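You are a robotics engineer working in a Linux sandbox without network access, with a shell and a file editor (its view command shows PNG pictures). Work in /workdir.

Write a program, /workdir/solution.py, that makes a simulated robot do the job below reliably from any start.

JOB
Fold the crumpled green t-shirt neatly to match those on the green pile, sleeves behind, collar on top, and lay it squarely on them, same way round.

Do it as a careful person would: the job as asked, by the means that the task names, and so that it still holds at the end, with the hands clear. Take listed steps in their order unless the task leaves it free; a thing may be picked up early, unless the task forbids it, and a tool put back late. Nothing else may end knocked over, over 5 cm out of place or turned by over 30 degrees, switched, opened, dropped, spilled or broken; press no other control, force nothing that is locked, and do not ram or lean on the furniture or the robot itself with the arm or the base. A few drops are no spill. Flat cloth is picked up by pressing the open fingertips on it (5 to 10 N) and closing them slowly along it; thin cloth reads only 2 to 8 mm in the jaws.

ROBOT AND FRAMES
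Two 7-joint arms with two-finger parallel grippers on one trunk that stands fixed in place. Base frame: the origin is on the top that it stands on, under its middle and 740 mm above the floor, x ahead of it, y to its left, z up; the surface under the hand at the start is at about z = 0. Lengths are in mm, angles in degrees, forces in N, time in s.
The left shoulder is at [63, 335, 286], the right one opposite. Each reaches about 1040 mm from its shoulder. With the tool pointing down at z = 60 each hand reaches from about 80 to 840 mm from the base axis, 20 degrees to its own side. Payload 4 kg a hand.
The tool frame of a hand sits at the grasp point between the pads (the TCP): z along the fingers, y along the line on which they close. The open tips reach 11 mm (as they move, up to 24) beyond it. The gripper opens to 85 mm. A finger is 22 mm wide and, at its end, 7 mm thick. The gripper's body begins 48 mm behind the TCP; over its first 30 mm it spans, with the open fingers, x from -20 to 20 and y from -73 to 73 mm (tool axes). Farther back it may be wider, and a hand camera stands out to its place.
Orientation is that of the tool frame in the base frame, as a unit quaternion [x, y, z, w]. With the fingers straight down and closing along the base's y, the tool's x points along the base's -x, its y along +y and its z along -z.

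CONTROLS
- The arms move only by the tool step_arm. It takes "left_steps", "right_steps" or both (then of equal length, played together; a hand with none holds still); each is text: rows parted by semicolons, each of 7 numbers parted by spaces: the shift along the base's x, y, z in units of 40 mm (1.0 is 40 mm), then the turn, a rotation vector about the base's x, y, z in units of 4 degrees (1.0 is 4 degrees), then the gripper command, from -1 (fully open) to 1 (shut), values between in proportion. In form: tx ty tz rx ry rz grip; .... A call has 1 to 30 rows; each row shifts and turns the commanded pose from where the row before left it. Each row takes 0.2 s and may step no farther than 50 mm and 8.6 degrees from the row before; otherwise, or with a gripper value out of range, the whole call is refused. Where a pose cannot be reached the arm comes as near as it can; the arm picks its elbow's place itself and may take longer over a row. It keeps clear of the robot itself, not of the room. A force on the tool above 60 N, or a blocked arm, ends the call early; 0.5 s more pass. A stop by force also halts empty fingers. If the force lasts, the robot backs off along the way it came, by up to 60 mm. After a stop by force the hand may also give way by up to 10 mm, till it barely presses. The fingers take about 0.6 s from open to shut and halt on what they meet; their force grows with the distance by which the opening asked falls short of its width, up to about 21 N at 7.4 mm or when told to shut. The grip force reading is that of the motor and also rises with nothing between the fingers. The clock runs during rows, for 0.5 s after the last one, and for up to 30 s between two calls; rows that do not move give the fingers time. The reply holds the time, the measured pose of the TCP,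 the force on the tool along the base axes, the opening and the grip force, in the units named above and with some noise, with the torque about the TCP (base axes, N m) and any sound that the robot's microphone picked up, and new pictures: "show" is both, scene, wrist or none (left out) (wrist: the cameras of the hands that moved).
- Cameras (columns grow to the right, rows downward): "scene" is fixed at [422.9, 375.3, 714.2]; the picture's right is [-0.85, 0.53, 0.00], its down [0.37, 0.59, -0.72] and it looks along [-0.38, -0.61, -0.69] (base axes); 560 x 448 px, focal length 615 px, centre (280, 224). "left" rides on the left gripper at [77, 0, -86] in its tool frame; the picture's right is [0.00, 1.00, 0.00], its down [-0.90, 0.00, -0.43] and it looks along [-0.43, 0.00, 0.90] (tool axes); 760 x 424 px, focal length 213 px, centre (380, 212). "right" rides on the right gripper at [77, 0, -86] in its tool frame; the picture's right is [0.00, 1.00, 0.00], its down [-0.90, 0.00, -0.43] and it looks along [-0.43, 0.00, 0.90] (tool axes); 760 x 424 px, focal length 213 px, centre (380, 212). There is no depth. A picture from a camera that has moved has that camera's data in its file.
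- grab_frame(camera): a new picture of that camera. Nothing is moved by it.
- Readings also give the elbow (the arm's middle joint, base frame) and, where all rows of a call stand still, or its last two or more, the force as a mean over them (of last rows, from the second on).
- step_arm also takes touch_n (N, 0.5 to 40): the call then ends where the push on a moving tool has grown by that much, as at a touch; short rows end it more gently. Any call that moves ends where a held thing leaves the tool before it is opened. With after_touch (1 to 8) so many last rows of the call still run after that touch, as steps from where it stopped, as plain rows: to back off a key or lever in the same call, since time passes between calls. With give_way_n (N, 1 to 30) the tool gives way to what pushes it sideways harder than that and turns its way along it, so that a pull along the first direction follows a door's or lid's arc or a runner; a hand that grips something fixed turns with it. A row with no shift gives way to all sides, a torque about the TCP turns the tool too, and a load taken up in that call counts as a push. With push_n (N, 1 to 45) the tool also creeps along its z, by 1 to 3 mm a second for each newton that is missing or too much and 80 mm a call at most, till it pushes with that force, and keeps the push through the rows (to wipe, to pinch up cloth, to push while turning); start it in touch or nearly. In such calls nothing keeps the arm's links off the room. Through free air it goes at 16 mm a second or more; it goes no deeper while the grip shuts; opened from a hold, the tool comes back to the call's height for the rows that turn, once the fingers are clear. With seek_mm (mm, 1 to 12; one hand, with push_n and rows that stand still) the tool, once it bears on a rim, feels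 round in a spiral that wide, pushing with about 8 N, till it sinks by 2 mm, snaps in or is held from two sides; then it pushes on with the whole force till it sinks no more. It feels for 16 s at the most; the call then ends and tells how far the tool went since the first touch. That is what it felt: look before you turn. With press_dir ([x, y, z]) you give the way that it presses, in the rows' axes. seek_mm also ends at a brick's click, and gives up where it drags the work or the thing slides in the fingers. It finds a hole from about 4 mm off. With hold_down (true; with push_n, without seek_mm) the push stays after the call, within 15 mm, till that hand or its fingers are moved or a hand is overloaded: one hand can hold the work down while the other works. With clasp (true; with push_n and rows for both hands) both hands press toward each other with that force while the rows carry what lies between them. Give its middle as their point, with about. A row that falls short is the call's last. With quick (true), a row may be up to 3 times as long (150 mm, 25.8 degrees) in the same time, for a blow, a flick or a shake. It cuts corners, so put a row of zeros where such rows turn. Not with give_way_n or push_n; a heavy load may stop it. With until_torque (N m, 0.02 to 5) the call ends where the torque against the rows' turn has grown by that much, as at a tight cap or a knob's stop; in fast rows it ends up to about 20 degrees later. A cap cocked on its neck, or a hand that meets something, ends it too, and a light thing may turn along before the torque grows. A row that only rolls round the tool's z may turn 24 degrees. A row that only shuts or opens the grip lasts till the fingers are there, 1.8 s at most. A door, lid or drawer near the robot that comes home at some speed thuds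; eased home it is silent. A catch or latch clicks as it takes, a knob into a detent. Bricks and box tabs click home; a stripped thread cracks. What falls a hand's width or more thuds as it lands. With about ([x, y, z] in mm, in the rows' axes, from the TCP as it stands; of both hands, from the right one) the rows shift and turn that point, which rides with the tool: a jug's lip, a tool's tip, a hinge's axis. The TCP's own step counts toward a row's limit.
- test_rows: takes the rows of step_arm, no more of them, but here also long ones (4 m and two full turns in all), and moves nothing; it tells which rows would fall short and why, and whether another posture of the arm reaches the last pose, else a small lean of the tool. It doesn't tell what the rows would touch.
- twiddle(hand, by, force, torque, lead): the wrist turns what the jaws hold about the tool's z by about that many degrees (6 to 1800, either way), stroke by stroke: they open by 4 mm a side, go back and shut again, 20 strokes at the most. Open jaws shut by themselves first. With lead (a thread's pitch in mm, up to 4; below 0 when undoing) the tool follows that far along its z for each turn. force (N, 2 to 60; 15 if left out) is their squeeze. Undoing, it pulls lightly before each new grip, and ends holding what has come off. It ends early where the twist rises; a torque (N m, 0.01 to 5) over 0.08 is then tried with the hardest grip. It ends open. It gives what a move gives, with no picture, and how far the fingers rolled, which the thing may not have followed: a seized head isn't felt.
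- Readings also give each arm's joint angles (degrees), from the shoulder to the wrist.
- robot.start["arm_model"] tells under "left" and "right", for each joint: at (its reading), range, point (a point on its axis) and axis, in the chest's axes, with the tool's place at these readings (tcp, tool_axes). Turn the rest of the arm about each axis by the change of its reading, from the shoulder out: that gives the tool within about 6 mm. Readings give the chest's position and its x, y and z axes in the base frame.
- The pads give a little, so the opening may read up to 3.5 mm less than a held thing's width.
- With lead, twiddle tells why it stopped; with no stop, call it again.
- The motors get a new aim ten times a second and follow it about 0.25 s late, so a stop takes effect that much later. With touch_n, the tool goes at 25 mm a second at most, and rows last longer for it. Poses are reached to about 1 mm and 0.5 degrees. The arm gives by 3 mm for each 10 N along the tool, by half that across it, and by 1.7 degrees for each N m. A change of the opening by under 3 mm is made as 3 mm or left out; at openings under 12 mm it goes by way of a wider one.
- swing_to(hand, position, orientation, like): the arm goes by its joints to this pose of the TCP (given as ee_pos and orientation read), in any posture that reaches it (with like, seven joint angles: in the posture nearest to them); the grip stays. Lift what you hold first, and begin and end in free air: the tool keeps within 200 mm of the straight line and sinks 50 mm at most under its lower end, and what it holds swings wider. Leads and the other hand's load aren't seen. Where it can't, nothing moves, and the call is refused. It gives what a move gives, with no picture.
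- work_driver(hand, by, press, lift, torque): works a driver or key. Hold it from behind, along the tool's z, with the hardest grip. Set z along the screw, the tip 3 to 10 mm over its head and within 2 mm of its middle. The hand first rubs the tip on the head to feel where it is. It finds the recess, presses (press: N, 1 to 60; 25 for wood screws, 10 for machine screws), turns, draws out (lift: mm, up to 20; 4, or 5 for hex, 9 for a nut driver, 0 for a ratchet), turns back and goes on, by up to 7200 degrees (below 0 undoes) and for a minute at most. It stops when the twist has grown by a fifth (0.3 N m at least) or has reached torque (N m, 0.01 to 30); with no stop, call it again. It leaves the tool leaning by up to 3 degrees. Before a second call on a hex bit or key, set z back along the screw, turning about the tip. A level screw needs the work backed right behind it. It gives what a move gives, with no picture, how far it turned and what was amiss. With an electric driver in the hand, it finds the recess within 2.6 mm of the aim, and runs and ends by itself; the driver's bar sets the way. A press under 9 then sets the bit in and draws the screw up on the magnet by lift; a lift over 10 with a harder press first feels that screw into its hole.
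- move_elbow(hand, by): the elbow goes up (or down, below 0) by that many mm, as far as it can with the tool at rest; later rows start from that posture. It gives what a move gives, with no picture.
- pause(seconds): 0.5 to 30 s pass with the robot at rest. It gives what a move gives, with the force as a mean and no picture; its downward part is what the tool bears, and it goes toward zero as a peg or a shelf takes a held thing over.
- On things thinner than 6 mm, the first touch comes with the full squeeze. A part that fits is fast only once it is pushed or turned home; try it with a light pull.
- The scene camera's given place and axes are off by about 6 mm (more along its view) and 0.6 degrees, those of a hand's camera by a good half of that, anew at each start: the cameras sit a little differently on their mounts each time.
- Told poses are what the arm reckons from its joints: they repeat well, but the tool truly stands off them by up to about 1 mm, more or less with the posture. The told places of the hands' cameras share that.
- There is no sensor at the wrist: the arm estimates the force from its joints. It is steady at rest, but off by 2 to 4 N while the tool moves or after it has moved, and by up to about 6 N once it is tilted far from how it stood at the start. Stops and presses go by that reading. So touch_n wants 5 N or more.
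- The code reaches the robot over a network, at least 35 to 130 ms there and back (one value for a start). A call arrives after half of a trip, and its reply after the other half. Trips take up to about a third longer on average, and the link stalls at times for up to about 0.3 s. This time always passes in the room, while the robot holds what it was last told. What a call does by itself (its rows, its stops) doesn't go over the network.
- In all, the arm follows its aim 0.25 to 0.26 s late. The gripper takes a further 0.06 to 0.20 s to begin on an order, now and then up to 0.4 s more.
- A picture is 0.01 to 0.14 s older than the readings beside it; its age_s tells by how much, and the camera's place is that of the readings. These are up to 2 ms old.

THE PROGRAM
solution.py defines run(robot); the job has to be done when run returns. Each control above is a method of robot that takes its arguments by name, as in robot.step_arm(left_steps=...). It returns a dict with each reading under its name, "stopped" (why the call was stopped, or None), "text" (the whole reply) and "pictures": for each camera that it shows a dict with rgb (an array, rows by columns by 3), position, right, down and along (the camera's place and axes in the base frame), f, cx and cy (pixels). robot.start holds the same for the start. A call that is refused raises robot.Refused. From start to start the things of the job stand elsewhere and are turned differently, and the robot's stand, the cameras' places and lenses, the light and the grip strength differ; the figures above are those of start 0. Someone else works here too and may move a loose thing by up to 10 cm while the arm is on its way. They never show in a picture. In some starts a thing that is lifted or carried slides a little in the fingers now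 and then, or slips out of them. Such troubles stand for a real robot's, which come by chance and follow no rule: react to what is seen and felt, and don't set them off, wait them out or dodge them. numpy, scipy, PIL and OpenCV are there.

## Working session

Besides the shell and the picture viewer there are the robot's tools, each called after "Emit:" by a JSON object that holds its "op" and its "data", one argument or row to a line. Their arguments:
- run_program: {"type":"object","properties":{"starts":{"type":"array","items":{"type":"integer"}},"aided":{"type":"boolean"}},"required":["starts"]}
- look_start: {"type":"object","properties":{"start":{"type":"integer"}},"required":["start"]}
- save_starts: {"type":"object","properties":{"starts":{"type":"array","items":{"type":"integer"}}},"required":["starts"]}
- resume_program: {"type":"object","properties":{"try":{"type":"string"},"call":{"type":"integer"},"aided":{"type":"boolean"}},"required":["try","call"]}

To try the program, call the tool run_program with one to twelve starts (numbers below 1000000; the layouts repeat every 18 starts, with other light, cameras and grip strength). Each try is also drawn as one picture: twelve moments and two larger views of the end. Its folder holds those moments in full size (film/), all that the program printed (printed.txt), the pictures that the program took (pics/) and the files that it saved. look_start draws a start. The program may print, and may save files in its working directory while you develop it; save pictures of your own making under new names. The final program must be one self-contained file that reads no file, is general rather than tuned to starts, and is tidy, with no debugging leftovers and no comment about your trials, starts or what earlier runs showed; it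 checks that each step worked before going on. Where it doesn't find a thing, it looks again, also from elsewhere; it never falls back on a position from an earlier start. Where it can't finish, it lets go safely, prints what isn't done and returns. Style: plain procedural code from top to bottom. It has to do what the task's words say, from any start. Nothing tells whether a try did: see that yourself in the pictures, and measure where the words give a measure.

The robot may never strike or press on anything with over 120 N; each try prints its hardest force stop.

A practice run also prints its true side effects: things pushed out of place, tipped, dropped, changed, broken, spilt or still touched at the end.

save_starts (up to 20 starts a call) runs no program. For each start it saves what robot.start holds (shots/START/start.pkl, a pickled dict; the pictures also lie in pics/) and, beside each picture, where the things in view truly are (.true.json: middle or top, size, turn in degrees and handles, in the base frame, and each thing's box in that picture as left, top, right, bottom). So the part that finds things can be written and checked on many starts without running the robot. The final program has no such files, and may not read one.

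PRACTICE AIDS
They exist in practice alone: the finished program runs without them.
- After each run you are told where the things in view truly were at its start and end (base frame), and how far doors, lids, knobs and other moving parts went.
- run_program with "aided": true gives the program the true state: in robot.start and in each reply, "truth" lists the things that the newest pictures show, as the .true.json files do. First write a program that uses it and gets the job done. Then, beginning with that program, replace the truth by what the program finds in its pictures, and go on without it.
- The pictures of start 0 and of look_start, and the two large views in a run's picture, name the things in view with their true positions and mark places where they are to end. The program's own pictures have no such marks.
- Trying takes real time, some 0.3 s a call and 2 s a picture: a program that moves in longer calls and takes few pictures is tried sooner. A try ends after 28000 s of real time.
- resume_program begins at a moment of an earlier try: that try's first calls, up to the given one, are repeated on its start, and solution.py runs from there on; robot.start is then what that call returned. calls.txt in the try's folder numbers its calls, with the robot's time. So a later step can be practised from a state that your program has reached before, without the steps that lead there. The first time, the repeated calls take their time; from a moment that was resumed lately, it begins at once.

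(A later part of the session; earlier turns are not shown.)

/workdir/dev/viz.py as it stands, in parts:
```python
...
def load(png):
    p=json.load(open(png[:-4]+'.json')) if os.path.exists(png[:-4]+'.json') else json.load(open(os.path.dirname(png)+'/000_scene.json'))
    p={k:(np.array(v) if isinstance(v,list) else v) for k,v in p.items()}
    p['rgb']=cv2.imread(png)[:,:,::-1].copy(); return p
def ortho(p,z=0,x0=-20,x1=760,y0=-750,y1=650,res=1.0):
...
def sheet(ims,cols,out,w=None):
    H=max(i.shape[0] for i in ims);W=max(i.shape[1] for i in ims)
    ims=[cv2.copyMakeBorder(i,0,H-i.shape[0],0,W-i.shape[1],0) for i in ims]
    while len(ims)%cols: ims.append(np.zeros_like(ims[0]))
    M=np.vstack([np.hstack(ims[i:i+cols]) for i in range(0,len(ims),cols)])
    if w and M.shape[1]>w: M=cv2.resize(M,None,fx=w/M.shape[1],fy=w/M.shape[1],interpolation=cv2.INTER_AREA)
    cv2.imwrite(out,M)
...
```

```bash
cd /workdir; cat sol/b_vision.py; cat sol/z_debug.py
```

```text
# ---------------------------------------------------------------- pictures

CELL = 2.0
XS, YS = np.arange(20, 860, CELL), np.arange(-940, 760, CELL)
GRID = np.dstack(np.meshgrid(XS, YS, indexing="ij"))
GREEN = 0.17  # how much greener than the table the cloth is at its edge (log of the colour ratio)
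OWN_FINGERS = np.array([(60, 424), (160, 300), (230, 285), (282, 238), (314, 238), (314, 345), (446, 345), (446, 238),
                        (478, 238), (530, 285), (600, 300), (700, 424)])


def lookup(chart, points):
    """The values of a map of the table at these points."""
    cells = np.rint((np.asarray(points) - GRID[0, 0]) / CELL).astype(int)
    return chart[cells[..., 0].clip(0, len(XS) - 1), cells[..., 1].clip(0, len(YS) - 1)]


def depth_in(mask):
    """The distance to the edge of a mask: above zero within it, below zero outside."""
    return CELL * (ndi.distance_transform_edt(mask) - ndi.distance_transform_edt(~mask)) + np.where(mask, -0.5, 0.5) * CELL


def sample(picture, points, z, blur=0.6):
    """The log colours that a picture shows at these points of a level plane, and where it shows them at all."""
    rays = np.dstack([points, np.full(points.shape[:2], z)]) - np.asarray(picture["position"])
    along = np.maximum(rays @ np.asarray(picture["along"]), 1e-3)
    u = (picture["cx"] - 0.5 + picture["f"] * (rays @ np.asarray(picture["right"])) / along).astype(np.float32)
    v = (picture["cy"] - 0.5 + picture["f"] * (rays @ np.asarray(picture["down"])) / along).astype(np.float32)
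    colours = np.log(cv2.GaussianBlur(picture["rgb"].astype(np.float32), (0, 0), blur) + 4)
    clear = np.ones(colours.shape[:2], np.uint8)
    cv2.fillPoly(clear, [OWN_FINGERS], 0)
    return cv2.remap(colours, u, v, cv2.INTER_LINEAR), cv2.remap(clear, u, v, cv2.INTER_NEAREST) > 0


def hue(colours):
    """Red and blue against green."""
    return colours[..., ::2] - colours[..., 1:2]


def greenness(h, colours):
    return -(hue(colours) - S["table hue"][h]).max(axis=-1)


def pictures(hands=HANDS):
    return [(h, S["reply"]["pictures"][h]) for h in hands]


def table_hue(picture):
    """The commonest hue below a camera; it stands for the table in that camera's colour cast."""
    colours, seen = sample(picture, GRID, 0, 2.0)
    near = seen & (np.linalg.norm(GRID - picture["position"][:2], axis=2) < 300)
    hues = hue(colours)[near]
    hues = hues[hues.max(axis=1) > -0.22]
    counts, reds, blues = np.histogram2d(*hues.T, bins=100, range=[[-0.5, 0.5]] * 2)
    i, j = np.unravel_index(ndi.gaussian_filter(counts, 1.5).argmax(), counts.shape)
    return np.array([reds[i], blues[j]]) + 0.005


def green_map(views, z):
    """Where all the views that reach show green at that height, and where any view reaches."""
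    votes, seen = np.ones(GRID.shape[:2], bool), np.zeros(GRID.shape[:2], bool)
    for h, picture in views:
        colours, shown = sample(picture, GRID, z)
        votes &= (greenness(h, colours) > GREEN) | ~shown
        seen |= shown
    return votes & seen, seen


def patches(mask, least=4000):
    """The connected parts of a mask with their holes filled, largest first."""
    labels, count = ndi.label(ndi.binary_opening(ndi.binary_closing(mask, iterations=2), iterations=2))
    areas = ndi.sum(np.ones(mask.shape), labels, range(1, count + 1)) * CELL ** 2
    return [ndi.binary_fill_holes(labels == k + 1) for k in np.argsort(-areas) if areas[k] > least]


def print_on(views, mask, z):
    """The points of a patch of cloth that show the white print."""
    inner = ndi.binary_erosion(mask, iterations=3)
    best = np.zeros((0, 2))
    for h, picture in views:
        colours, shown = sample(picture, GRID, z)
        if (inner & shown).any():
            red = colours[..., 0] - np.median(colours[..., 0][inner & shown])
            tint = hue(colours) - S["table hue"][h]
            white = inner & shown & (red > 0.45) & (greenness(h, colours) < GREEN) & (tint[..., 0] > tint[..., 1] + 0.03)
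            if white.sum() > len(best):
                best = GRID[white]
    return best


def drawn(polygon):
    mask = np.zeros(GRID.shape[:2], np.uint8)
    cv2.fillPoly(mask, [np.rint((np.asarray(polygon) - GRID[0, 0])[:, ::-1] / CELL * 16).astype(np.int32)], 1, shift=4)
    return mask > 0


def edge_along(mask, start, direction, limit=260):
    """The first point outside a mask on the way from a point within it."""
    way = np.asarray(start) + np.arange(0, limit, 0.5)[:, None] * direction
    return way[np.argmin(lookup(mask, way))]


def box_of(mask):
    """The pose of the rectangle that fits the sides of a patch, and its two sizes."""
    points = GRID[mask]
    contour = GRID[mask & ~ndi.binary_erosion(mask)]
    centre, _, angle = cv2.minAreaRect(points.astype(np.float32))
    fits = []
    for turn in np.arange(-8, 8.1, 0.5):
        rim = local((*centre, angle + turn), contour)
        low, high = np.percentile(rim, [8, 92], axis=0)
        fits.append((np.minimum(np.minimum(abs(rim - low), abs(rim - high)).min(axis=1), 6).mean(), angle + turn))
    angle = min(fits)[1]
    flat = local((*centre, angle), points)
    low, high = flat.min(axis=0) - CELL / 2, flat.max(axis=0) + CELL / 2
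    return np.array([*placed((*centre, angle), (low + high) / 2), angle]), high - low


# ---------------------------------------------------------------- the table and the pile

def map_table(views):
    """Maps the distance to the nearest thing on the table, and to the walls round it."""
    bare, taken, cloth = (np.zeros(GRID.shape[:2]) for _ in range(3))
    for h, picture in views:
        colours, shown = sample(picture, GRID, 0, 1.5)
        tint = hue(colours) - S["table hue"][h]
        plain = shown & (abs(tint).max(axis=2) < 0.085) & (tint[..., 0] - tint[..., 1] < 0.065)
        green = shown & (greenness(h, colours) > 0.06) & ndi.binary_dilation(greenness(h, colours) > GREEN, iterations=5)
        weight = 1 / np.linalg.norm(np.dstack([GRID, np.zeros(bare.shape)]) - picture["position"], axis=2) ** 6
        bare += weight * plain
        cloth += weight * green
        taken += weight * (shown & ~plain & ~green)
    taken = ndi.binary_opening(taken > bare + cloth, iterations=3)
    table = patches((bare > 0) & ~taken)[0]
    rim = np.vstack([GRID[table], GRID[table] * (0, 1) - (100, 0), GRID[table] * (1, 0) + (0, YS[-1] + 100)])
    top = drawn(cv2.convexHull(rim.astype(np.float32))[:, 0])
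    S["walls"] = depth_in(top)
    S["things"] = taken | ~top
    for centre in (SHOULDER["left"][:2], SHOULDER["right"][:2], (0, 0)):
        S["things"] |= np.linalg.norm(GRID - centre, axis=2) < 50
    S["reach"] = {}
    for h in HANDS:
        own, other = (np.linalg.norm(GRID - SHOULDER[k][:2], axis=2) for k in (h, OTHER[h]))
        S["reach"][h] = np.minimum.reduce([own - 165, 730 - own, other - 130, np.linalg.norm(GRID, axis=2) - 115, S["walls"] - 55])


def pile_in(views, z):
    """The pile as these views show it at that height: the squarest green patch that bears the print."""
    green, seen = green_map(views, z)
    found = []
    for patch in patches(green, 15000):
        pose, size = box_of(patch)
        fill = patch.sum() * CELL ** 2 / size.prod()
        white = print_on(views, patch, z)
        if fill > 0.82 and len(white) > 40 and seen[ndi.binary_dilation(patch, iterations=2)].mean() > 0.995:
            quarters = round(wrap(bearing(white.mean(axis=0) - pose[:2]) - pose[2]) / 90)
            pose[2] = wrap(pose[2] + 90 * quarters)
            found.append((fill, {"pose": pose, "size": size[::-1] if quarters % 2 else size, "mask": patch}))
    return max(found, key=lambda item: item[0])[1] if found else None


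def print_height(views, centre):
    """The height at which two views agree best on the cloth round a point."""
    points = centre + np.dstack(np.meshgrid(*[np.arange(-70, 71, 1.5)] * 2, indexing="ij"))
    scores = {}
    for z in range(10, 150):
        (a, seen_a), (b, seen_b) = (sample(picture, points, z) for _, picture in views)
        both = seen_a & seen_b
        if both.mean() > 0.4:
            scores[z] = np.corrcoef(a[..., 0][both], b[..., 0][both])[0, 1]
    note("print height", max(scores, key=scores.get), max(scores.values()))
    return max(scores, key=scores.get)


# ---------------------------------------------------------------- the shirt's outline
# In the shirt's own frame u runs from the collar's tips to the hem and v across.

LENGTH, HALF_WIDTH = 385.0, 147.0
SLEEVE_END = np.array([98.0, 225.0])
HALF_OUTLINE = np.array([(18, 0), (14, 28), (0, 50), (48, 125), SLEEVE_END, (165, 190), (162, HALF_WIDTH), (LENGTH, HALF_WIDTH)])
OUTLINE = np.vstack([HALF_OUTLINE[::-1] * (1, -1), HALF_OUTLINE[1:]])
YOKE = OUTLINE[2:-2]  # from cuff to cuff by way of the collar


def beads(line, step=10.0):
    """Points along a line of the outline, and the directions from them into the cloth."""
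    points, inward = [], []
    for a, b in zip(line, line[1:]):
        count = max(1, round(np.linalg.norm(b - a) / step))
        points += [a + (b - a) * (k + 0.5) / count for k in range(count)]
        inward += [heading(bearing(b - a) - 90)] * count
    return np.array(points), np.array(inward)


def closed(polygon):
    return np.vstack([polygon, polygon[:1]])


def settle(mask, line, pose):
    """Moves a pose till the line lies on the edge of the mask; also gives the share of it that does."""
    depth = depth_in(mask)
    points, inward = beads(line)
    middle = points.mean(axis=0)

    def pose_of(x):
        return np.array([*placed((x[0], x[1], x[2] / 3), -middle), x[2] / 3])

    def depth_at(x, shift):
        cells = (placed(pose_of(x), points + shift * inward) - GRID[0, 0]) / CELL
        return ndi.map_coordinates(depth, cells.T, order=1, mode="nearest")

    def misfit(x):
        return np.log1p((depth_at(x, 0) / 4) ** 2).mean()

    start = np.array([*placed(pose, middle), pose[2] * 3])
    best = minimize(misfit, start, method="Nelder-Mead", options={"initial_simplex": start + 10 * np.eye(4, 3), "xatol": 0.2}).x
    return pose_of(best), np.mean((depth_at(best, 12) > 0) & (depth_at(best, -12) < 0))


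def find_yoke(mask):
    """The pose in which the line from cuff to cuff fits the edge of the mask best, and how well."""
    signs = cv2.GaussianBlur(mask[::2, ::2].astype(np.float32), (0, 0), 1.5)
    points, inward = beads(YOKE)
    tries = []
    for angle in range(0, 360, 6):
        kernel = np.zeros((151, 151), np.float32)
        for shift in (12, -12):
            cells = np.rint(placed((0, 0, angle), points + shift * inward) / (2 * CELL)).astype(int) + 75
            np.add.at(kernel, tuple(cells.T), shift)
        score = cv2.filter2D(signs, -1, kernel, borderType=cv2.BORDER_CONSTANT)
        i, j = np.unravel_index(score.argmax(), score.shape)
        tries.append((score[i, j], (*GRID[2 * i, 2 * j], angle)))
    return max((settle(mask, YOKE, pose) for _, pose in sorted(tries, reverse=True)[:5]), key=lambda fit: fit[1])


def overlap(mask, polygon):
    shape = drawn(polygon)
    return (mask & shape).sum() / (mask | shape).sum()


import time
T0 = time.time()
LOG = []
def note(*a):
    if not LOG: LOG.append(open("log.txt", "w"))
    np.set_printoptions(precision=1, suppress=True, linewidth=200)
    print(*a, file=LOG[0], flush=True)
def extra():
    return [l for l in S["reply"]["text"].split("\n") if not l.startswith(("t:", "left_", "right_", "chest", "pictures", "left joints allow", "right joints allow", "truth"))]
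def log(tag):
    r = S["reply"]
    S["calls"] = S.get("calls", 0) + 1
    note(f"   #{S['calls']} [{time.time()-T0:.0f}s t={r['t']:.1f}]", *[f"{h[0]} {np.round(measured(h)['tip'])} y{measured(h)['yaw']:.0f} l{np.round(measured(h)['lean'])} g{gap(h)} F{np.round(r[h+'_wrist_force'])} j3 {r[h+'_joint angles'][2]:.0f} j7 {r[h+'_joint angles'][6]:.0f} |" for h in HANDS])
def truth():
    for o in S["reply"].get("truth") or []:
        if o["name"] == "green t-shirt": note("   truth", np.array(o["own_corners"]).astype(int).tolist(), "neck", o["neck"], "open", o["lies_open"], "top", o["top_z"])
def snap(text, views, z, mask=None, lines=(), dots=()):
    tot = np.zeros(GRID.shape[:2] + (3,)); w = np.zeros(GRID.shape[:2])
    for h, p in views:
        c, ok = sample(p, GRID, z, .3)
        k = ok / np.linalg.norm(np.dstack([GRID, np.zeros(w.shape)]) - p["position"], axis=2) ** 12
        tot += (np.exp(c) - 4) * k[..., None]; w += k
    im = (tot / np.maximum(w, 1e-60)[..., None]).clip(0, 255).astype(np.uint8)[:, :, ::-1].copy()
    px = lambda P: np.rint((np.asarray(P) - GRID[0, 0])[..., ::-1] / CELL).astype(np.int32)
    if mask is not None: im[mask & ~ndi.binary_erosion(mask)] = (0, 200, 0)
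    for l in lines: cv2.polylines(im, [px(l)], False, (0, 0, 255))
    for d in dots: cv2.circle(im, tuple(int(v) for v in px(d)), 3, (0, 255, 255), -1)
    j = int((S["spot"][1] - YS[0]) / CELL) if "spot" in S else 0
    im = im[10:370, max(0, j - 290):j + 210][::-1, ::-1].copy() if "spot" in S else im[::-1, ::-1].copy()
    S["snaps"] = S.get("snaps", 0) + 1
    cv2.putText(im, f"{S['snaps']} #{S.get('calls', 0)} {text}", (4, 16), 0, .55, (255, 255, 0), 2)
    cv2.imwrite(f"snap{S['snaps']:02d}.png", im)
```

```bash
cd /workdir; cat dev/base.py
```

```text
import math, time, json, pickle
import numpy as np
import cv2
from scipy import ndimage as ndi
from scipy.spatial.transform import Rotation as Rot

HANDS = ("left", "right")
SIDE = {"left": 1, "right": -1}
OTHER = {"left": "right", "right": "left"}
DOWN = Rot.from_quat([0, 1, 0, 0])
S = {}

def unit(v):
    v = np.asarray(v, float)
    return v / max(np.linalg.norm(v), 1e-9)

def heading(a): return np.array([math.cos(math.radians(a)), math.sin(math.radians(a))])
def bearing(v): return math.degrees(math.atan2(v[1], v[0]))
def wrap(a): return (a + 180) % 360 - 180

def shoulder(h): return np.array([61.0, 333.0 * SIDE[h], 286.0])

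def attitude(yaw, lean=(0, 0)):
    """Fingers down, turned by yaw; lean (degrees, a level vector) swings the fingertips that way."""
    return Rot.from_rotvec(np.radians([lean[1], -lean[0], 0])) * Rot.from_euler("z", yaw, degrees=True) * DOWN

def pointing(lean):
    a = math.radians(math.hypot(*lean))
    return np.array([*(unit(lean) * math.sin(a)), -math.cos(a)])

def arm_points(h, p, lean):
    wrist = np.asarray(p, float) - 309.5 * pointing(lean)
    w = wrist - shoulder(h)
    d = np.linalg.norm(w)
    e = math.asin(w[2] / d) - math.acos(np.clip((d * d + 314 ** 2 - 421 ** 2) / (2 * d * 314), -1, 1))
    fore = np.array([*(unit(w[:2]) * math.cos(e)), math.sin(e)])
    return wrist, wrist - 314 * fore, d, math.degrees(math.acos(fore @ pointing(lean)))

def reach_lean(h, p, lean):
    out = unit((np.asarray(p, float) - shoulder(h))[:2])
    for a in sorted(range(-50, 91), key=abs):
        _, _, d, bend = arm_points(h, p, lean + a * out)
        if 258 < d < 705 and bend < 105: return lean + a * out
    return lean

def in_reach(h, p, lean):
    _, _, d, bend = arm_points(h, p, lean)
    return 262 < d < 700 and bend < 104

def level_lean(h, xy, z, yaw, lean=0.0):
    """The lean about the closing line (it keeps both fingertips level), nearest the wanted one, with which the arm reaches."""
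    for a in sorted(range(-58, 59), key=lambda a: abs(a - lean)):
        v = a * heading(yaw)
        if all(in_reach(h, np.array([*xy, z + up]) - 22 * pointing(v), v) for up in (0, 25)): return v

def azimuth(h, p): return bearing(np.asarray(p[:2], float) - shoulder(h)[:2])

def yaw_for(h, p, a, camera=None, period=180):
    """The yaw, equal to a up to the period, that the wrist can take at p, with the camera toward the given side."""
    az = azimuth(h, p)
    opts = [y for y in a + period * np.arange(-4, 5) if 30 <= y - az <= 330] or [az + (a - az) % 360]
    if camera is None: return min(opts, key=lambda y: abs(y - az - 180))
    return min(opts, key=lambda y: heading(y) @ unit(camera))

def measured(h):
    R = ori(h); z = R.apply([0, 0, 1.0])
    lean = unit(z[:2]) * math.degrees(math.acos(np.clip(-z[2], -1, 1)))
    yaw = bearing((attitude(0, lean).inv() * R).apply([1.0, 0, 0]) * [1, -1, 1])
    guess = azimuth(h, pos(h)) + 180 - SIDE[h] * S["r"][h + "_joint angles"][6]
    return {"p": pos(h), "yaw": guess + wrap(yaw - guess), "lean": lean}

def init(robot):
    S["robot"] = robot
    S["r"] = robot.start
    S["t0"] = time.time()
    S["log"] = open("log.txt", "w")
    S["cmd"] = {h: dict(measured(h), gap=gap(h) if gap(h) > 15 else 0.0, want=np.zeros(2)) for h in HANDS}

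def pos(h): return np.array(S["r"][h + "_ee_pos"], float)
def ori(h): return Rot.from_quat(S["r"][h + "_orientation"])
def gap(h): return S["r"][h + "_finger_gap"]
def force(h): return np.array(S["r"][h + "_wrist_force"], float)
def opening(mm): return float(np.clip(1 - mm / 42.5, -1, 1))

def note(*a): print(*a, file=S["log"], flush=True)

def log(tag):
    r = S["r"]
    note(f"[{time.time()-S['t0']:.0f}s t={r['t']:.1f}] {tag}:", *[f"{h[0]} {np.round(pos(h))} gap {gap(h)} F {force(h)} j3 {r[h+'_joint angles'][2]:.0f} j7 {r[h+'_joint angles'][6]:.0f}" for h in HANDS], (r["stopped"] or "")[:70])

def extra():
    return [l for l in S["r"]["text"].split("\n") if not l.startswith(("t:", "left_", "right_", "chest", "pictures", "left joints allow", "right joints allow"))]

def at(xy=None, z=None, yaw=None, gap=None, lean=None, speed=None, rows=1):
    return {"xy": xy, "z": z, "yaw": yaw, "gap": gap, "want": lean, "speed": speed, "rows": rows}

def plan(paths, speed):
    cur = {h: dict(S["cmd"][h]) for h in paths}
    rows = {h: [] for h in paths}
    for k in range(max(len(p) for p in paths.values())):
        nxt, n = {}, 1
        for h, path in paths.items():
            w = path[k] if k < len(path) else at()
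            c = cur[h]
            e = {key: c[key] if w[key] is None else w[key] for key in ("yaw", "gap", "want")}
            e["want"] = np.array(e["want"], float)
            e["p"] = np.array([*(c["p"][:2] if w["xy"] is None else w["xy"][:2]), c["p"][2] if w["z"] is None else w["z"]], float)
            e["off"] = c["lean"] - reach_lean(h, c["p"], c["want"])
            nxt[h] = e
            n = max(n, w["rows"], math.ceil(np.linalg.norm(e["p"] - c["p"]) / (w["speed"] or speed) - 1e-6))
        while True:
            part, end = {}, {}
            for h, e in nxt.items():
                c = last = cur[h]
                part[h] = []
                for t in np.arange(1, n + 1) / n:
                    q = {key: c[key] + (e[key] - c[key]) * t for key in ("p", "yaw", "gap", "want")}
                    q["lean"] = reach_lean(h, q["p"], q["want"]) + e["off"] * (1 - t)
                    turn = np.degrees((attitude(q["yaw"], q["lean"]) * attitude(last["yaw"], last["lean"]).inv()).as_rotvec())
                    part[h].append([*((q["p"] - last["p"]) / 40), *(turn / 4), opening(q["gap"])])
                    last = q
                end[h] = last
            worst = max(np.linalg.norm(r[3:6]) * 4 / 8.4 for v in part.values() for r in v)
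            if worst <= 1 or n > 90: break
            n = max(n + 1, math.ceil(n * min(worst, 3)))
        for h in paths: rows[h] += part[h]
        cur = end
    return rows, cur

def move(paths, speed=48.0, show=None, **kw):
    paths = {h: p if isinstance(p, list) else [p] for h, p in paths.items()}
    rows, end = plan(paths, speed)
    n = len(next(iter(rows.values())))
    good = True
    for i in range(0, n, 30):
        args = {h + "_steps": "; ".join(" ".join(f"{x:.5f}" for x in row) for row in v[i:i + 30]) for h, v in rows.items()}
        if show and i + 30 >= n: args["show"] = show
        S["r"] = S["robot"].step_arm(**args, **kw)
        if S["r"]["stopped"] or "out of reach" in S["r"]["text"]:
            good = False
            break
    for h in paths:
        S["cmd"][h] = end[h]
        if not good: S["cmd"][h].update(measured(h))
    if (not good and "touch_n" not in kw) or (good and max(np.linalg.norm(end[h]["p"] - pos(h)) for h in paths) > 10):
        note("MISSED", {h: (np.round(end[h]["p"]), np.round(pos(h)), S["r"][h + "_joint angles"]) for h in paths}, extra())
        print("MISSED at", S["r"]["t"])
    return good

def shirt_truth(r=None):
    t = (r or S["r"]).get("truth")
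    for o in t or []:
        if o["name"] == "green t-shirt": return o

def tr():
    t = shirt_truth()
    if t: note("   truth", t["own_corners"], "neck", t["neck"], "open", t["lies_open"], "top", t["top_z"])

def ray_hit(p, u, v, z=0.0):
    d = np.asarray(p["along"]) + np.asarray(p["right"]) * (u - p["cx"]) / p["f"] + np.asarray(p["down"]) * (v - p["cy"]) / p["f"]
    o = np.asarray(p["position"])
    return o + d * (z - o[2]) / d[2]

def project(p, P):
    d = np.asarray(P, float) - np.asarray(p["position"])
    w = np.maximum(d @ np.asarray(p["along"]), 1e-3)
    return p["cx"] + p["f"] * (d @ np.asarray(p["right"])) / w, p["cy"] + p["f"] * (d @ np.asarray(p["down"])) / w

RES = 2.0
XS, YS = np.arange(40, 760, RES), np.arange(-800, 640, RES)
GX, GY = np.meshgrid(XS, YS, indexing="ij")
FINGERS = [np.array([(0, 424), (60, 424), (160, 300), (230, 285), (282, 238), (314, 238), (314, 345), (446, 345), (446, 238), (478, 238), (530, 285), (600, 300), (700, 424)])]

def top_view(p, z=3.0):
    u, v = project(p, np.dstack([GX, GY, np.full_like(GX, z)]))
    u, v = (u - .5).astype(np.float32), (v - .5).astype(np.float32)
    ok = np.full(p["rgb"].shape[:2], 1, np.uint8)
    cv2.fillPoly(ok, FINGERS, 0)
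    return cv2.remap(p["rgb"], u, v, cv2.INTER_LINEAR), cv2.remap(ok, u, v, cv2.INTER_NEAREST) > 0

def is_green(rgb):
    f = cv2.GaussianBlur(rgb.astype(np.float32), (0, 0), .7) + 3
    return f[..., 1] > 1.13 * np.maximum(f[..., 0], f[..., 2])

def shirt_mask(pics, ymin):
    votes = np.ones(GX.shape, bool); seen = np.zeros(GX.shape, bool)
    for p in pics:
        rgb, ok = top_view(p)
        votes &= is_green(rgb) | ~ok
        seen |= ok
    m = ndi.binary_opening(votes & seen & (GY > ymin), iterations=1)
    lab, n = ndi.label(m)
    k = 1 + np.argmax(ndi.sum(m, lab, range(1, n + 1)))
    return ndi.binary_fill_holes(lab == k)

def tip_reach(width):
    return 24.5 - 57 * (0.9956 - math.sqrt(1 - (width / 114 - 0.094) ** 2))

def touch_height(h, width):
    """Height of the TCP at which the lower fingertip meets the table, in the hand's present attitude."""
    c = S["cmd"][h]
    x, y, z = attitude(c["yaw"], c["lean"]).as_matrix()[2]
    return -z * tip_reach(width) + 11 * abs(x) + (width / 2 + 5) * abs(y)

def pinch(targets, width=40, press=12, sink=0.0, floor=0.0):
    """targets: hand -> (xy, yaw[, shift while shutting[, lean]])"""
    aim, shift, want = {}, {}, {}
    for h, t in targets.items():
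        shift[h] = np.array(t[2], float) if len(t) > 2 else np.zeros(2)
        lean = want[h] = level_lean(h, t[0], floor, t[1], np.dot(t[3], heading(t[1])) if len(t) > 3 else 0)
        aim[h] = np.asarray(t[0]) - 20 * pointing(lean)[:2]
    move({h: [at(aim[h], floor + 130, t[1], width, want[h]), at(z=floor + 45)] for h, t in targets.items()})
    left = list(targets)
    while left:
        if move({h: at(z=floor + touch_height(h, width) - sink) for h in left}, speed=5, touch_n=press): break
        left = [h for h in left if f"({h} hand)" not in (S["r"]["stopped"] or f"({h} hand)")]
    log("pressed")
    rise = {h: touch_height(h, 4) - touch_height(h, width) for h in targets}
    move({h: [at(aim[h] + shift[h], S["cmd"][h]["p"][2] + rise[h], yaw=S["cmd"][h]["yaw"] + 2, gap=0, rows=4), at(yaw=S["cmd"][h]["yaw"], rows=3)] for h in targets})
    log("shut")
    return all(gap(h) > 1.2 for h in targets)

def tip_at(xy, z, lean=(0, 0), **k):
    """A waypoint that puts the shut fingertips at this place."""
    d = 22 * pointing(lean)
    return at(np.asarray(xy) - d[:2], z - d[2], lean=lean, **k)

def let_go(hands, width=30, z=130):
    move({h: [at(gap=width), at(z=max(z, S["cmd"][h]["p"][2] + 60), speed=30)] for h in hands})

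def overhead(X, Y, z=400):
    move({"left": at((X + 90, Y + 150), z, yaw_for("left", (X, Y + 150), 180, period=360), 85, (0, 0)),
          "right": at((X + 90, Y - 150), z, yaw_for("right", (X, Y - 150), 180, period=360), 85, (0, 0))}, show="wrist")
    tr()
    return [S["r"]["pictures"][h] for h in HANDS]

def pair(c, a, w):
    """a: bearing from the right hand to the left"""
    return {h: np.array(c, float) + SIDE[h] * w / 2 * heading(a) for h in HANDS}

def seq(*ws): return {h: [w[h] for w in ws] for h in ws[0]}

def edge_along(m, p, d, far=120):
    """How far from p along d the mask ends."""
    t = np.arange(0, far, 0.5)
    q = np.asarray(p) + t[:, None] * np.asarray(d)
    val = ndi.map_coordinates(ndi.gaussian_filter(m.astype(float), .7), [(q[:, 0] - XS[0]) / RES, (q[:, 1] - YS[0]) / RES], order=1)
    return t[np.argmax(val < .5)]

def nip(targets, width=30, tilt=3.0, rows=5, sink=0.0, show=None):
    """targets: hand -> (edge point, inward bearing, bite, yaw, lean about the closing line)"""
    aim, end, want = {}, {}, {}
    for h, (e, a, bite, yaw, lean) in targets.items():
        want[h] = level_lean(h, e, 0, yaw, np.dot(lean, heading(yaw))) + tilt * heading(a)
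        end[h] = np.asarray(e) + (bite - 2) * heading(a) - 22 * pointing(want[h])[:2]
        aim[h] = end[h] - (width / 2 - 2) * heading(a)
    move({h: [at(aim[h], max(90, min(130, S["cmd"][h]["p"][2])), t[3], width, want[h]), at(z=45)] for h, t in targets.items()}, show=show)
    left = list(targets)
    while left:
        if move({h: at(z=touch_height(h, width) - 1.0 - sink) for h in left}, speed=5, touch_n=14): break
        left = [h for h in left if f"({h} hand)" not in (S["r"]["stopped"] or f"({h} hand)")]
    log("pressed")
    rise = {h: touch_height(h, 4) - touch_height(h, width) for h in targets}
    move({h: [at(end[h], S["cmd"][h]["p"][2] + rise[h] + .8, yaw=S["cmd"][h]["yaw"] + 2, gap=0, rows=rows), at(yaw=S["cmd"][h]["yaw"], rows=3)] for h in targets})
    log("shut")
    return all(gap(h) > 1.2 for h in targets)
```

```bash
cd /workdir; for e in 7 8 10 13 15; do echo "#### e$e"; cat dev/e$e.py; done; cat dev/last.py; cat dev/t2.py; ls runs
```

```text
#### e7
def run(robot):
    init(robot)
    X, Y = 354, 38
    pl, pr = np.array([632., 178.]), np.array([207., 213.])
    a0 = bearing(pl - pr)
    yl, yr = yaw_for("left", pl, -23 + 90, camera=(0, 1)), yaw_for("right", pr, 16 + 90, camera=(0, -1))
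    yl = 67
    note(yl, yr, a0)
    il, ir = heading(157), heading(16)
    pinch({"left": (pl, yl, il * 16), "right": (pr, yr, ir * 16, (0, 15))}, width=36)
    w = np.linalg.norm(pl + 16 * il - pr - 16 * ir) + 5
    def both(c, z, a, w=w, **k):
        P = pair(c, a, w)
        return {"left": at(P["left"], z, yl + a - a0, lean=(0, 0), **k), "right": at(P["right"], z, yr + a - a0, lean=(0, 0), **k)}
    move(seq(both((420, 100), 200, 20), both((450, Y), 390, 60), both((520, Y), 390, 90), both((520, Y), 390, 90, rows=3)), show="scene"); log("up"); tr()
    move(seq(both((500, Y), 310, 90), both((330, Y), 80, 90), both((300, Y), 30, 90, speed=25)), show="scene")
    log("down")
    let_go(HANDS)
    overhead(X, Y)
    log("end")
#### e8
def run(robot):
    init(robot)
    X, Y = 354, 38
    pl, pr = np.array([530., 182.]), np.array([514., -78.])
    yl, yr = 180, 180
    pinch({"left": (pl, yl, (0, -16)), "right": (pr, yr, (0, 16))}, width=36)
    w = np.linalg.norm(pl - pr) - 32 + 6
    def both(c, z, a, w=w, **k):
        P = pair(c, a, w)
        return {"left": at(P["left"], z, lean=(0, 0), **k), "right": at(P["right"], z, lean=(0, 0), **k)}
    move(seq(both((545, 50), 90, 90), both((600, 45), 70, 90), both((625, 45), 27, 90)), speed=25)
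    log("down")
    move({h: [at(pos(h)[:2] + (0, 14 * SIDE[h]), 25, gap=34, rows=4), at(z=130)] for h in HANDS})
    overhead(X, Y)
    log("end")
#### e10
def run(robot):
    init(robot)
    X, Y = 354, 38
    o, a = np.array([257., 26.]), 3.5
    U, V = heading(a), heading(a + 90)
    P = lambda u, v: o + U * u + V * v
    F = 199 + 10
    u0 = 388 - 16
    g = {h: SIDE[h] * 64 for h in HANDS}
    yaw = {h: yaw_for(h, P(u0, g[h]), a + 90, camera=V * SIDE[h]) for h in g}
    note(yaw)
    pinch({h: (P(u0, g[h]), yaw[h], -U * 18, -V * SIDE[h] * 10) for h in g}, width=40)
    ws = []
    r = u0 - 20 - F
    for t in (20, 40, 65, 90, 115, 140, 160, 180):
        ws.append({h: tip_at(P(F + r * math.cos(math.radians(t)), g[h] + SIDE[h] * 2), 3 + 22 * t / 180 + (0.8 * r) * math.sin(math.radians(t)), -V * SIDE[h] * 10 + U * 35 * t / 180) for h in g})
    move(seq(*ws), speed=30, show="wrist"); log("over"); tr()
    move({h: [at(gap=30), at(S["cmd"][h]["p"][:2] - U * 25, S["cmd"][h]["p"][2] + 20, speed=12), at(z=160, lean=(0, 0))] for h in HANDS})
    move({"left": at((420, 300), 300, 180, 85, (0, 0)), "right": at((400, 30), 230, 180, 85, (0, 0))}, show="both"); tr()
    log("end")
#### e13
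def run(robot):
    init(robot)
    sp, a = np.array([459., 36.]), 5.0
    U, V = heading(a), heading(a + 90)
    g = {"left": 66, "right": -62}
    lean = {"left": -V * 45, "right": V * 5}
    yaw = {h: a + 90 for h in HANDS}
    move({"right": at((450, -80), 200, 90, 52, (0, 0))})
    if not pinch({h: (sp - U * 6 + V * g[h], yaw[h], -U * 24, lean[h]) for h in HANDS}, width=52, sink=0.5): return
    def both(c, z, b, **k):
        R = Rot.from_euler("z", b - a, degrees=True).as_matrix()[:2, :2]
        return {h: tip_at(c + R @ V * (g[h] + 2 * SIDE[h]), z, R @ lean[h], yaw=b + 90, **k) for h in HANDS}
    p0 = sp - U * 30
    G = np.array([334., -382.])
    move(seq(both(p0 - U * 15, 60, a), both(p0 - U * 70, 150, a), both(p0 - U * 130, 215, a), both(p0 - U * 130, 270, a, rows=3)), speed=25, show="both"); log("up"); tr()
    c = G + (100, 0)
    move(seq(both(c, 270, 0), both(c, 270, 0, rows=3)), speed=30, show="both"); log("over"); tr()
    r = 168
    ws = [both(c + (-5, 0), 61 + r, 0)] + [both(c - (r * math.sin(math.radians(t)), 0), 78 + (r - 22) * math.cos(math.radians(t)), 0) for t in (20, 40, 55, 70, 82, 89.9)]
    move(seq(*ws), speed=20, show="both"); log("down"); tr()
    move({h: [at(gap=36, rows=3), at(S["cmd"][h]["p"][:2] + (-20, 15 * SIDE[h]), S["cmd"][h]["p"][2] + 30, speed=12), at(z=220)] for h in HANDS})
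    move({"right": at((390, -382), 230, 180, 85, (0, 0)), "left": at((330, -170), 110, 90, 85, (0, -55))}, show="both"); tr()
    log("end")
#### e15
def run(robot):
    init(robot)
    X, Y = 354, 38
    o, a = np.array([259., 25.]), 3.3
    U, V = heading(a), heading(a + 90)
    P = lambda u, v: o + U * u + V * v
    F2 = 2 * 86 + 9
    for s, far, near in ((-1, "left", "right"), (1, "right", "left")):
        m = shirt_mask(overhead(X + 20, Y, 330), -250)
        us = {far: 358, near: 118}
        e = {h: 100 + edge_along(m, P(us[h], s * 100), s * V, 160) for h in HANDS}
        note(e)
        cam = {far: -U, near: U}
        yaw = {h: yaw_for(h, P(us[h], s * e[h]), a, camera=cam[h]) for h in HANDS}
        if not nip({h: (P(us[h], s * e[h]), a - s * 90, 19, yaw[h], (0, 0)) for h in HANDS}, width=26, tilt=2): return
        l0 = {h: S["cmd"][h]["want"] for h in HANDS}
        L = {far: 35, near: 30}
        full = {far: 147, near: 217}
        D = 22 if s < 0 else 8
        o = o + s * V * D
        ws = [{h: tip_at(P(us[h], s * (full[h] - 17)), 12, l0[h], speed=12) for h in HANDS}]
        for t in (30, 60, 90, 120, 150, 180):
            w = {}
            for h in HANDS:
                r = full[h] - 17 - F2 / 2
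                lean = l0[h] * (1 - t / 180) + V * s * L[h] * t / 180
                w[h] = tip_at(P(us[h], s * (F2 / 2 + r * math.cos(math.radians(t)))), 6 + 8 * t / 180 + (3 + 0.8 * r) * math.sin(math.radians(t)), lean)
            ws.append(w)
        move(seq(*ws), speed=25, show="wrist"); log("over")
        move({h: [at(gap=14, rows=3), at(S["cmd"][h]["p"][:2] - V * s * 30, S["cmd"][h]["p"][2] + 2, speed=12), at(z=140, lean=(0, 0))] for h in HANDS})
    overhead(X + 20, Y, 330)
    log("end")
import sys; sys.path.insert(0,'/workdir/dev')
from viz import *
import argparse
ap=argparse.ArgumentParser(); ap.add_argument('run',nargs='?'); ap.add_argument('-n',type=int,default=2); ap.add_argument('-c',type=int,default=2)
ap.add_argument('-b',default='100,700,-330,420'); ap.add_argument('-r',type=float,default=1.0); ap.add_argument('-q',action='store_true'); ap.add_argument('-i',default=None);ap.add_argument('-z',type=float,default=3)
a=ap.parse_args()
run=a.run or sorted(glob.glob('runs/*'))[-1]
if not a.q and os.path.exists(run+'/log.txt'): print(open(run+'/log.txt').read())
fs=[f for f in sorted(glob.glob(run+'/pics/*.png')) if 'scene' not in f]
print(run,[os.path.basename(f)[:5] for f in fs])
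fs=[fs[int(i)] for i in a.i.split(',')] if a.i else fs[-a.n:]
b=[float(v) for v in a.b.split(',')]; ims=[]
for f in fs:
    im=ortho(load(f),a.z,*b,res=a.r); cv2.putText(im,os.path.basename(f),(40,30),0,.6,(0,0,255),2); ims.append(im)
sheet(ims,a.c,'v/a.png',1600)
import sys; sys.path.insert(0,'dev')
from viz import *
for f in ('a_motion','b_vision'): exec(open(f'sol/{f}.py').read())
note=print
import time
ims=[]
for s in (0,3,4,7,9,12,13,14,16):
    t=time.time()
    views=[(h,load(f'runs/021_start{s}/pics/{k}_{h}.png')) for k in ('000','001') for h in HANDS]
    S['table hue']={h:table_hue(p) for h,p in views[2:]}
    map_table(views)
    pile=pile_in(views[3:],50) or pile_in(views[2:],50)
    print(s,pile and (pile['pose'].round(1),pile['size'].round()),round(time.time()-t,1))
    im=np.zeros(GRID.shape[:2]+(3,),np.uint8); im[...,2]=S['things']*200; im[...,0]=(S['walls']<0)*200
    g,seen=green_map(views[2:],10); im[...,1]=g*200+seen*40
    ims.append(im[::-1,::-1].copy())
sheet(ims,3,'v/a.png',1500)
002_start1
003_start0
004_start0
004_start15
004_start17
005_start0
005_start1
005_start2
005_start3
005_start4
005_start6
006_start2
007_start2
008_start2
009_start2
010_start2
011_start2
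012_start2
013_start2
014_start2
015_start2
016_start2
017_start2
018_start2
019_start2
020_start2
021_start0
021_start12
021_start13
021_start14
021_start16
021_start3
021_start4
021_start7
021_start9
```

```bash
cd /workdir; for e in 3 4 5 6 16; do echo "#### e$e"; cat dev/e$e.py; done; cat dev/viz.py; cat dev/raw.py
```

```text
#### e3
def pile_truth():
    return [o for o in S["robot"].start["truth"] if o["name"] == "folded green t-shirt"][0]["centre"]

def tip_of(m, frm, inset=18):
    P = np.c_[GX[m], GY[m]]
    d = np.linalg.norm(P - frm, axis=1)
    tip = P[d > d.max() - 3].mean(0)
    near = P[np.linalg.norm(P - tip, axis=1) < 40]
    inward = unit(near.mean(0) - tip)
    return tip + inward * inset, bearing(inward)

def run(robot):
    init(robot)
    g = pile_truth(); X = g[0] + 20; Y = g[1] + 440; ymin = g[1] + 115
    r = move(left=((X + 110, Y + 90, 400), tool(0, -10), -1), right=((X + 110, Y - 240, 400), tool(0, -10), -1), show="wrist")
    m = shirt_mask(r["pictures"].values(), ymin); tr()
    c = np.array([GX[m].mean(), GY[m].mean()])
    p, a = tip_of(m, c)
    print("tip", p, a)
    h = "left"
    move(right=((X + 100, Y - 380, 300), tool(0)))
    pinch({h: (p, pick_yaw(h, a))})
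    for k in range(2):
        s = SIDE[h]; o = OTHER[h]
        move(**{h: [((*pos(h)[:2], 200),), ((X, Y - s * 60, 420),), ((X, Y - s * 190, 540),), ((X, Y - s * 160, 460),), ((X, Y + s * 50, 230),), ((X, Y + s * 290, 70),)],
                o: [((X + 100, Y - s * 380, 300), tool(0), -1)]})
        log("laid")
        r = move(**{o: ((X + 110, Y - s * 100, 330), tool(0, -10))}, show="wrist"); tr()
        m = shirt_mask([r["pictures"][o]], ymin)
        p, a = tip_of(m, pos(h)[:2])
        print("tip", p, a, "length", np.linalg.norm(p - pos(h)[:2]))
        pinch({o: (p, pick_yaw(o, a))})
        if k == 0:
            move(**{h: [(None, None, opening(50)), (None,), (None,), ((*pos(h)[:2], 250),)]})
        h = o
    L = np.linalg.norm((pos("left") - pos("right"))[:2])
    def both(x, z, w=L): return {h: ((x, Y + SIDE[h] * w / 2, z),) for h in HANDS}
    def seq(*ws): return {h: [w[h] for w in ws] for h in HANDS}
    move(**seq(both(X, 200), both(X + 150, 380)), hold=2, show="both"); log("up"); tr()
    move(**seq(both(X + 130, 250), both(X - 110, 60)))
    log("down")
    move(**{h: [(None, None, opening(50)), (None,), (None,), ((*pos(h)[:2], 200),)] for h in HANDS})
    r = move(left=((X + 110, Y + 170, 400), tool(0, -10), -1), right=((X + 110, Y - 170, 400), tool(0, -10), -1), show="wrist"); tr()
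    log("end")
#### e4
def pair(c, a, w):
    """a: bearing from the right hand to the left"""
    return {h: np.array(c, float) + SIDE[h] * w / 2 * heading(a) for h in HANDS}

def run(robot):
    init(robot)
    X, Y = 354, 58
    note(S["cmd"])
    pl, pr = np.array([235., 262.]), np.array([490., -48.])
    yl, yr = yaw_for("left", pl, 160), yaw_for("right", pr, 10)
    pinch({"left": (pl, yl), "right": (pr, yr)})
    a0 = bearing(pl - pr); w = 395
    def both(c, z, a):
        P = pair(c, a, w)
        return {"left": at(P["left"], z, yl + a - a0), "right": at(P["right"], z, yr + a - a0)}
    def seq(*ws): return {h: [w[h] for w in ws] for h in HANDS}
    move(seq(both((pl + pr) / 2, 200, a0), both((X + 70, Y - 130), 390, 175), both((X + 70, Y - 130), 390, 175)), show="both"); log("up"); tr()
    move(seq(both((X + 70, Y - 110), 300, 175), both((X + 70, Y + 130), 50, 175)))
    log("down")
    let_go(HANDS)
    overhead(X, Y)
    log("end")
#### e5
def run(robot):
    init(robot)
    X, Y = 354, 38
    pl, pr = np.array([526., -72.]), np.array([285., -30.])
    a0 = bearing(pl - pr); w = 250
    yl, yr = yaw_for("left", pl, a0, camera=(1, 0)), yaw_for("right", pr, a0, camera=(-1, 0))
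    yl, yr = a0 + 180, a0 + 0 + 360 - 180
    note(yl, yr, a0)
    pinch({"left": (pl, yl), "right": (pr, yr)})
    def both(c, z, a, **k):
        P = pair(c, a, w)
        return {"left": at(P["left"], z, yl + a - a0, **k), "right": at(P["right"], z, yr + a - a0, **k)}
    move(seq(both((pl + pr) / 2, 60, a0)), show="wrist")
    move(seq(both((400, 20), 200, a0), both((330, Y), 430, 45), both((260, Y), 430, 90), both((260, Y), 430, 90, rows=3)), show="scene"); log("up"); tr()
    move(seq(both((300, Y), 330, 90), both((560, Y), 60, 90), both((600, Y), 35, 90)))
    log("down")
    let_go(HANDS)
    overhead(X, Y)
    log("end")
#### e6
def run(robot):
    init(robot)
    X, Y = 354, 38
    o, a = np.array([245., 7.]), 5.0
    U, V = heading(a), heading(a + 90)
    P = lambda u, v: o + U * u + V * v
    F = 86
    for s, far, near in ((1, "right", "left"), (-1, "left", "right")):
        g = {far: (360, 140), near: (105, 180 if s > 0 else 165)}
        cam = {far: V * s, near: V * s}
        yaw = {h: yaw_for(h, P(g[h][0], s * g[h][1]), a + 90, camera=cam[h]) for h in g}
        note(yaw)
        pinch({far: (P(g[far][0], s * g[far][1]), yaw[far], -U * 18), near: (P(g[near][0], s * g[near][1]), yaw[near], U * 0)})
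        g[far] = (342, 140)
        L = 45 if s > 0 else 0
        ws = []
        for t in (30, 60, 90, 120, 150, 180):
            w = {}
            for h in g:
                r = g[h][1] - F
                lean = V * s * L * t / 180 * (1 if h == far else .5)
                w[h] = tip_at(P(g[h][0], s * (F + r * math.cos(math.radians(t)))), 4 + 10 * t / 180 + 0.75 * r * math.sin(math.radians(t)), lean)
            ws.append(w)
        move(seq(*ws), speed=25, show="both"); log("over"); tr()
        let_go(HANDS)
        overhead(X, Y)
    log("end")
#### e16
def run(robot):
    init(robot)
    move({h: at(z=380, yaw=180) for h in HANDS}, show="wrist")
    log("survey")
import sys, json, glob, os, pickle, numpy as np, cv2
def load(png):
    p=json.load(open(png[:-4]+'.json')) if os.path.exists(png[:-4]+'.json') else json.load(open(os.path.dirname(png)+'/000_scene.json'))
    p={k:(np.array(v) if isinstance(v,list) else v) for k,v in p.items()}
    p['rgb']=cv2.imread(png)[:,:,::-1].copy(); return p
def ortho(p,z=0,x0=-20,x1=760,y0=-750,y1=650,res=1.0):
    X,Y=np.meshgrid(np.arange(x1,x0,-res),np.arange(y1,y0,-res),indexing='ij')
    d=np.dstack([X,Y,np.full_like(X,z)])-p['position']
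    w=d@p['along']; w=np.where(w>1,w,1e-3)
    u=p['cx']+p['f']*(d@p['right'])/w; v=p['cy']+p['f']*(d@p['down'])/w
    im=cv2.remap(p['rgb'],u.astype(np.float32)-.5,v.astype(np.float32)-.5,cv2.INTER_CUBIC)
    im=im[:,:,::-1].copy()
    for x in range(int(np.ceil(x0/100))*100,int(x1),100):
        r=int((x1-x)/res); cv2.putText(im,str(x),(0,r),0,.4,(0,255,255))
        for y in range(int(np.ceil(y0/100))*100,int(y1),100):
            c=int((y1-y)/res); cv2.drawMarker(im,(c,r),(0,255,255),cv2.MARKER_CROSS,5)
    for y in range(int(np.ceil(y0/100))*100,int(y1),100):
        cv2.putText(im,str(y),(int((y1-y)/res),12),0,.4,(0,255,255))
    return im
def sheet(ims,cols,out,w=None):
    H=max(i.shape[0] for i in ims);W=max(i.shape[1] for i in ims)
    ims=[cv2.copyMakeBorder(i,0,H-i.shape[0],0,W-i.shape[1],0) for i in ims]
    while len(ims)%cols: ims.append(np.zeros_like(ims[0]))
    M=np.vstack([np.hstack(ims[i:i+cols]) for i in range(0,len(ims),cols)])
    if w and M.shape[1]>w: M=cv2.resize(M,None,fx=w/M.shape[1],fy=w/M.shape[1],interpolation=cv2.INTER_AREA)
    cv2.imwrite(out,M)
if __name__=='__main__':
    run=sys.argv[1]; cols=int(sys.argv[2]); ims=[]
    for a in sys.argv[3:]:
        o=a.startswith('o')
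        for f in sorted(glob.glob(f'{run}/pics/{a[1:] if o else a}.png')):
            im=ortho(load(f),x0=40,x1=720,y0=-520,y1=380,res=1.25) if o else cv2.imread(f)
            cv2.putText(im,os.path.basename(f),(40,30),0,.6,(0,0,255),2); ims.append(im)
    sheet(ims,cols,'v/a.png',1600)
import sys; sys.path.insert(0,'/workdir/dev')
from viz import *
run=sorted(glob.glob('runs/*'))[-1]
if os.path.isdir(sys.argv[1]): run=sys.argv.pop(1)
fs=sorted(glob.glob(run+'/pics/*.png'))
print([os.path.basename(f)[:5] for f in fs])
ims=[]
for a in sys.argv[2:]:
    cam,i=a[0],int(a[1:])
    f=[f for f in fs if os.path.basename(f).split('_')[1][0]==cam][i]
    im=cv2.imread(f)
    im=im[:330,160:600] if cam!='s' else cv2.resize(im,(412,330))
    cv2.putText(im,os.path.basename(f),(10,20),0,.5,(0,0,255),1); ims.append(im)
sheet(ims,int(sys.argv[1]),'v/b.png',1760)
```

View /workdir/start0/pics/000_scene.png

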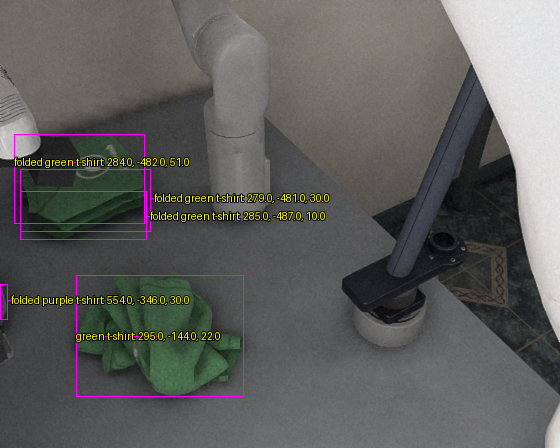

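```bash
cd /workdir; ls runs/005_start2 runs/005_start2/pics runs/011_start2/pics; cat runs/011_start2/calls.txt | cut -c1-120 | head -50; python3 - <<'E'
import sys; sys.path.insert(0,'dev')
from viz import *
ims=[]
for r in ('005_start0','005_start1','005_start2','005_start3','005_start4','005_start6','006_start2','007_start2','008_start2','009_start2','010_start2','011_start2'):
    fs=[f for f in sorted(glob.glob(f'runs/{r}/pics/*.png')) if 'left' in f]
    p=load(fs[-1]); y=p['position'][1]
    im=ortho(p,3,80,720,y-520,y+250,res=2); cv2.putText(im,r,(40,30),0,.6,(0,0,255),2); ims.append(im)
sheet(ims,4,'v/a.png',1600)
E
```

```text
runs/005_start2:
calls.txt
film
film.png
pics
printed.txt
solution.py

runs/005_start2/pics:
000_left.json
000_left.png
000_right.json
000_right.png
000_scene.json
000_scene.png
001_left.json
001_left.png
001_right.json
001_right.png
009_right.json
009_right.png
019_left.json
019_left.png
025_left.json
025_left.png
025_right.json
025_right.png
025_scene.json
025_scene.png
028_left.json
028_left.png
028_right.json
028_right.png

runs/011_start2/pics:
053_left.json
053_left.png
053_right.json
053_right.png
061_left.json
061_left.png
061_right.json
061_right.png
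1 1.2 s step_arm
2 3.4 s step_arm
3 6.2 s step_arm
4 7.8 s step_arm
5 10.9 s step_arm
6 18.3 s step_arm
7 20.4 s step_arm
8 23.2 s step_arm
9 25.3 s step_arm
10 27.9 s step_arm
11 30.8 s step_arm
12 38.4 s step_arm
13 39.3 s step_arm
14 41.3 s step_arm
15 45.4 s step_arm
16 47.5 s step_arm
17 59.2 s step_arm
18 62.4 s step_arm
19 65.1 s step_arm
20 67.1 s step_arm
21 71.5 s step_arm
22 76.9 s step_arm
23 78.5 s step_arm
24 91.3 s step_arm
25 95.6 s step_arm
26 99.0 s step_arm
27 101.8 s step_arm
28 104.9 s step_arm
29 108.9 s step_arm
30 110.4 s step_arm
31 112.4 s step_arm
32 117.6 s step_arm
33 120.4 s step_arm
34 123.1 s step_arm
35 125.1 s step_arm
36 127.2 s step_arm
37 128.8 s step_arm
38 130.8 s step_arm
39 133.7 s step_arm
40 135.8 s step_arm
41 138.7 s step_arm
```

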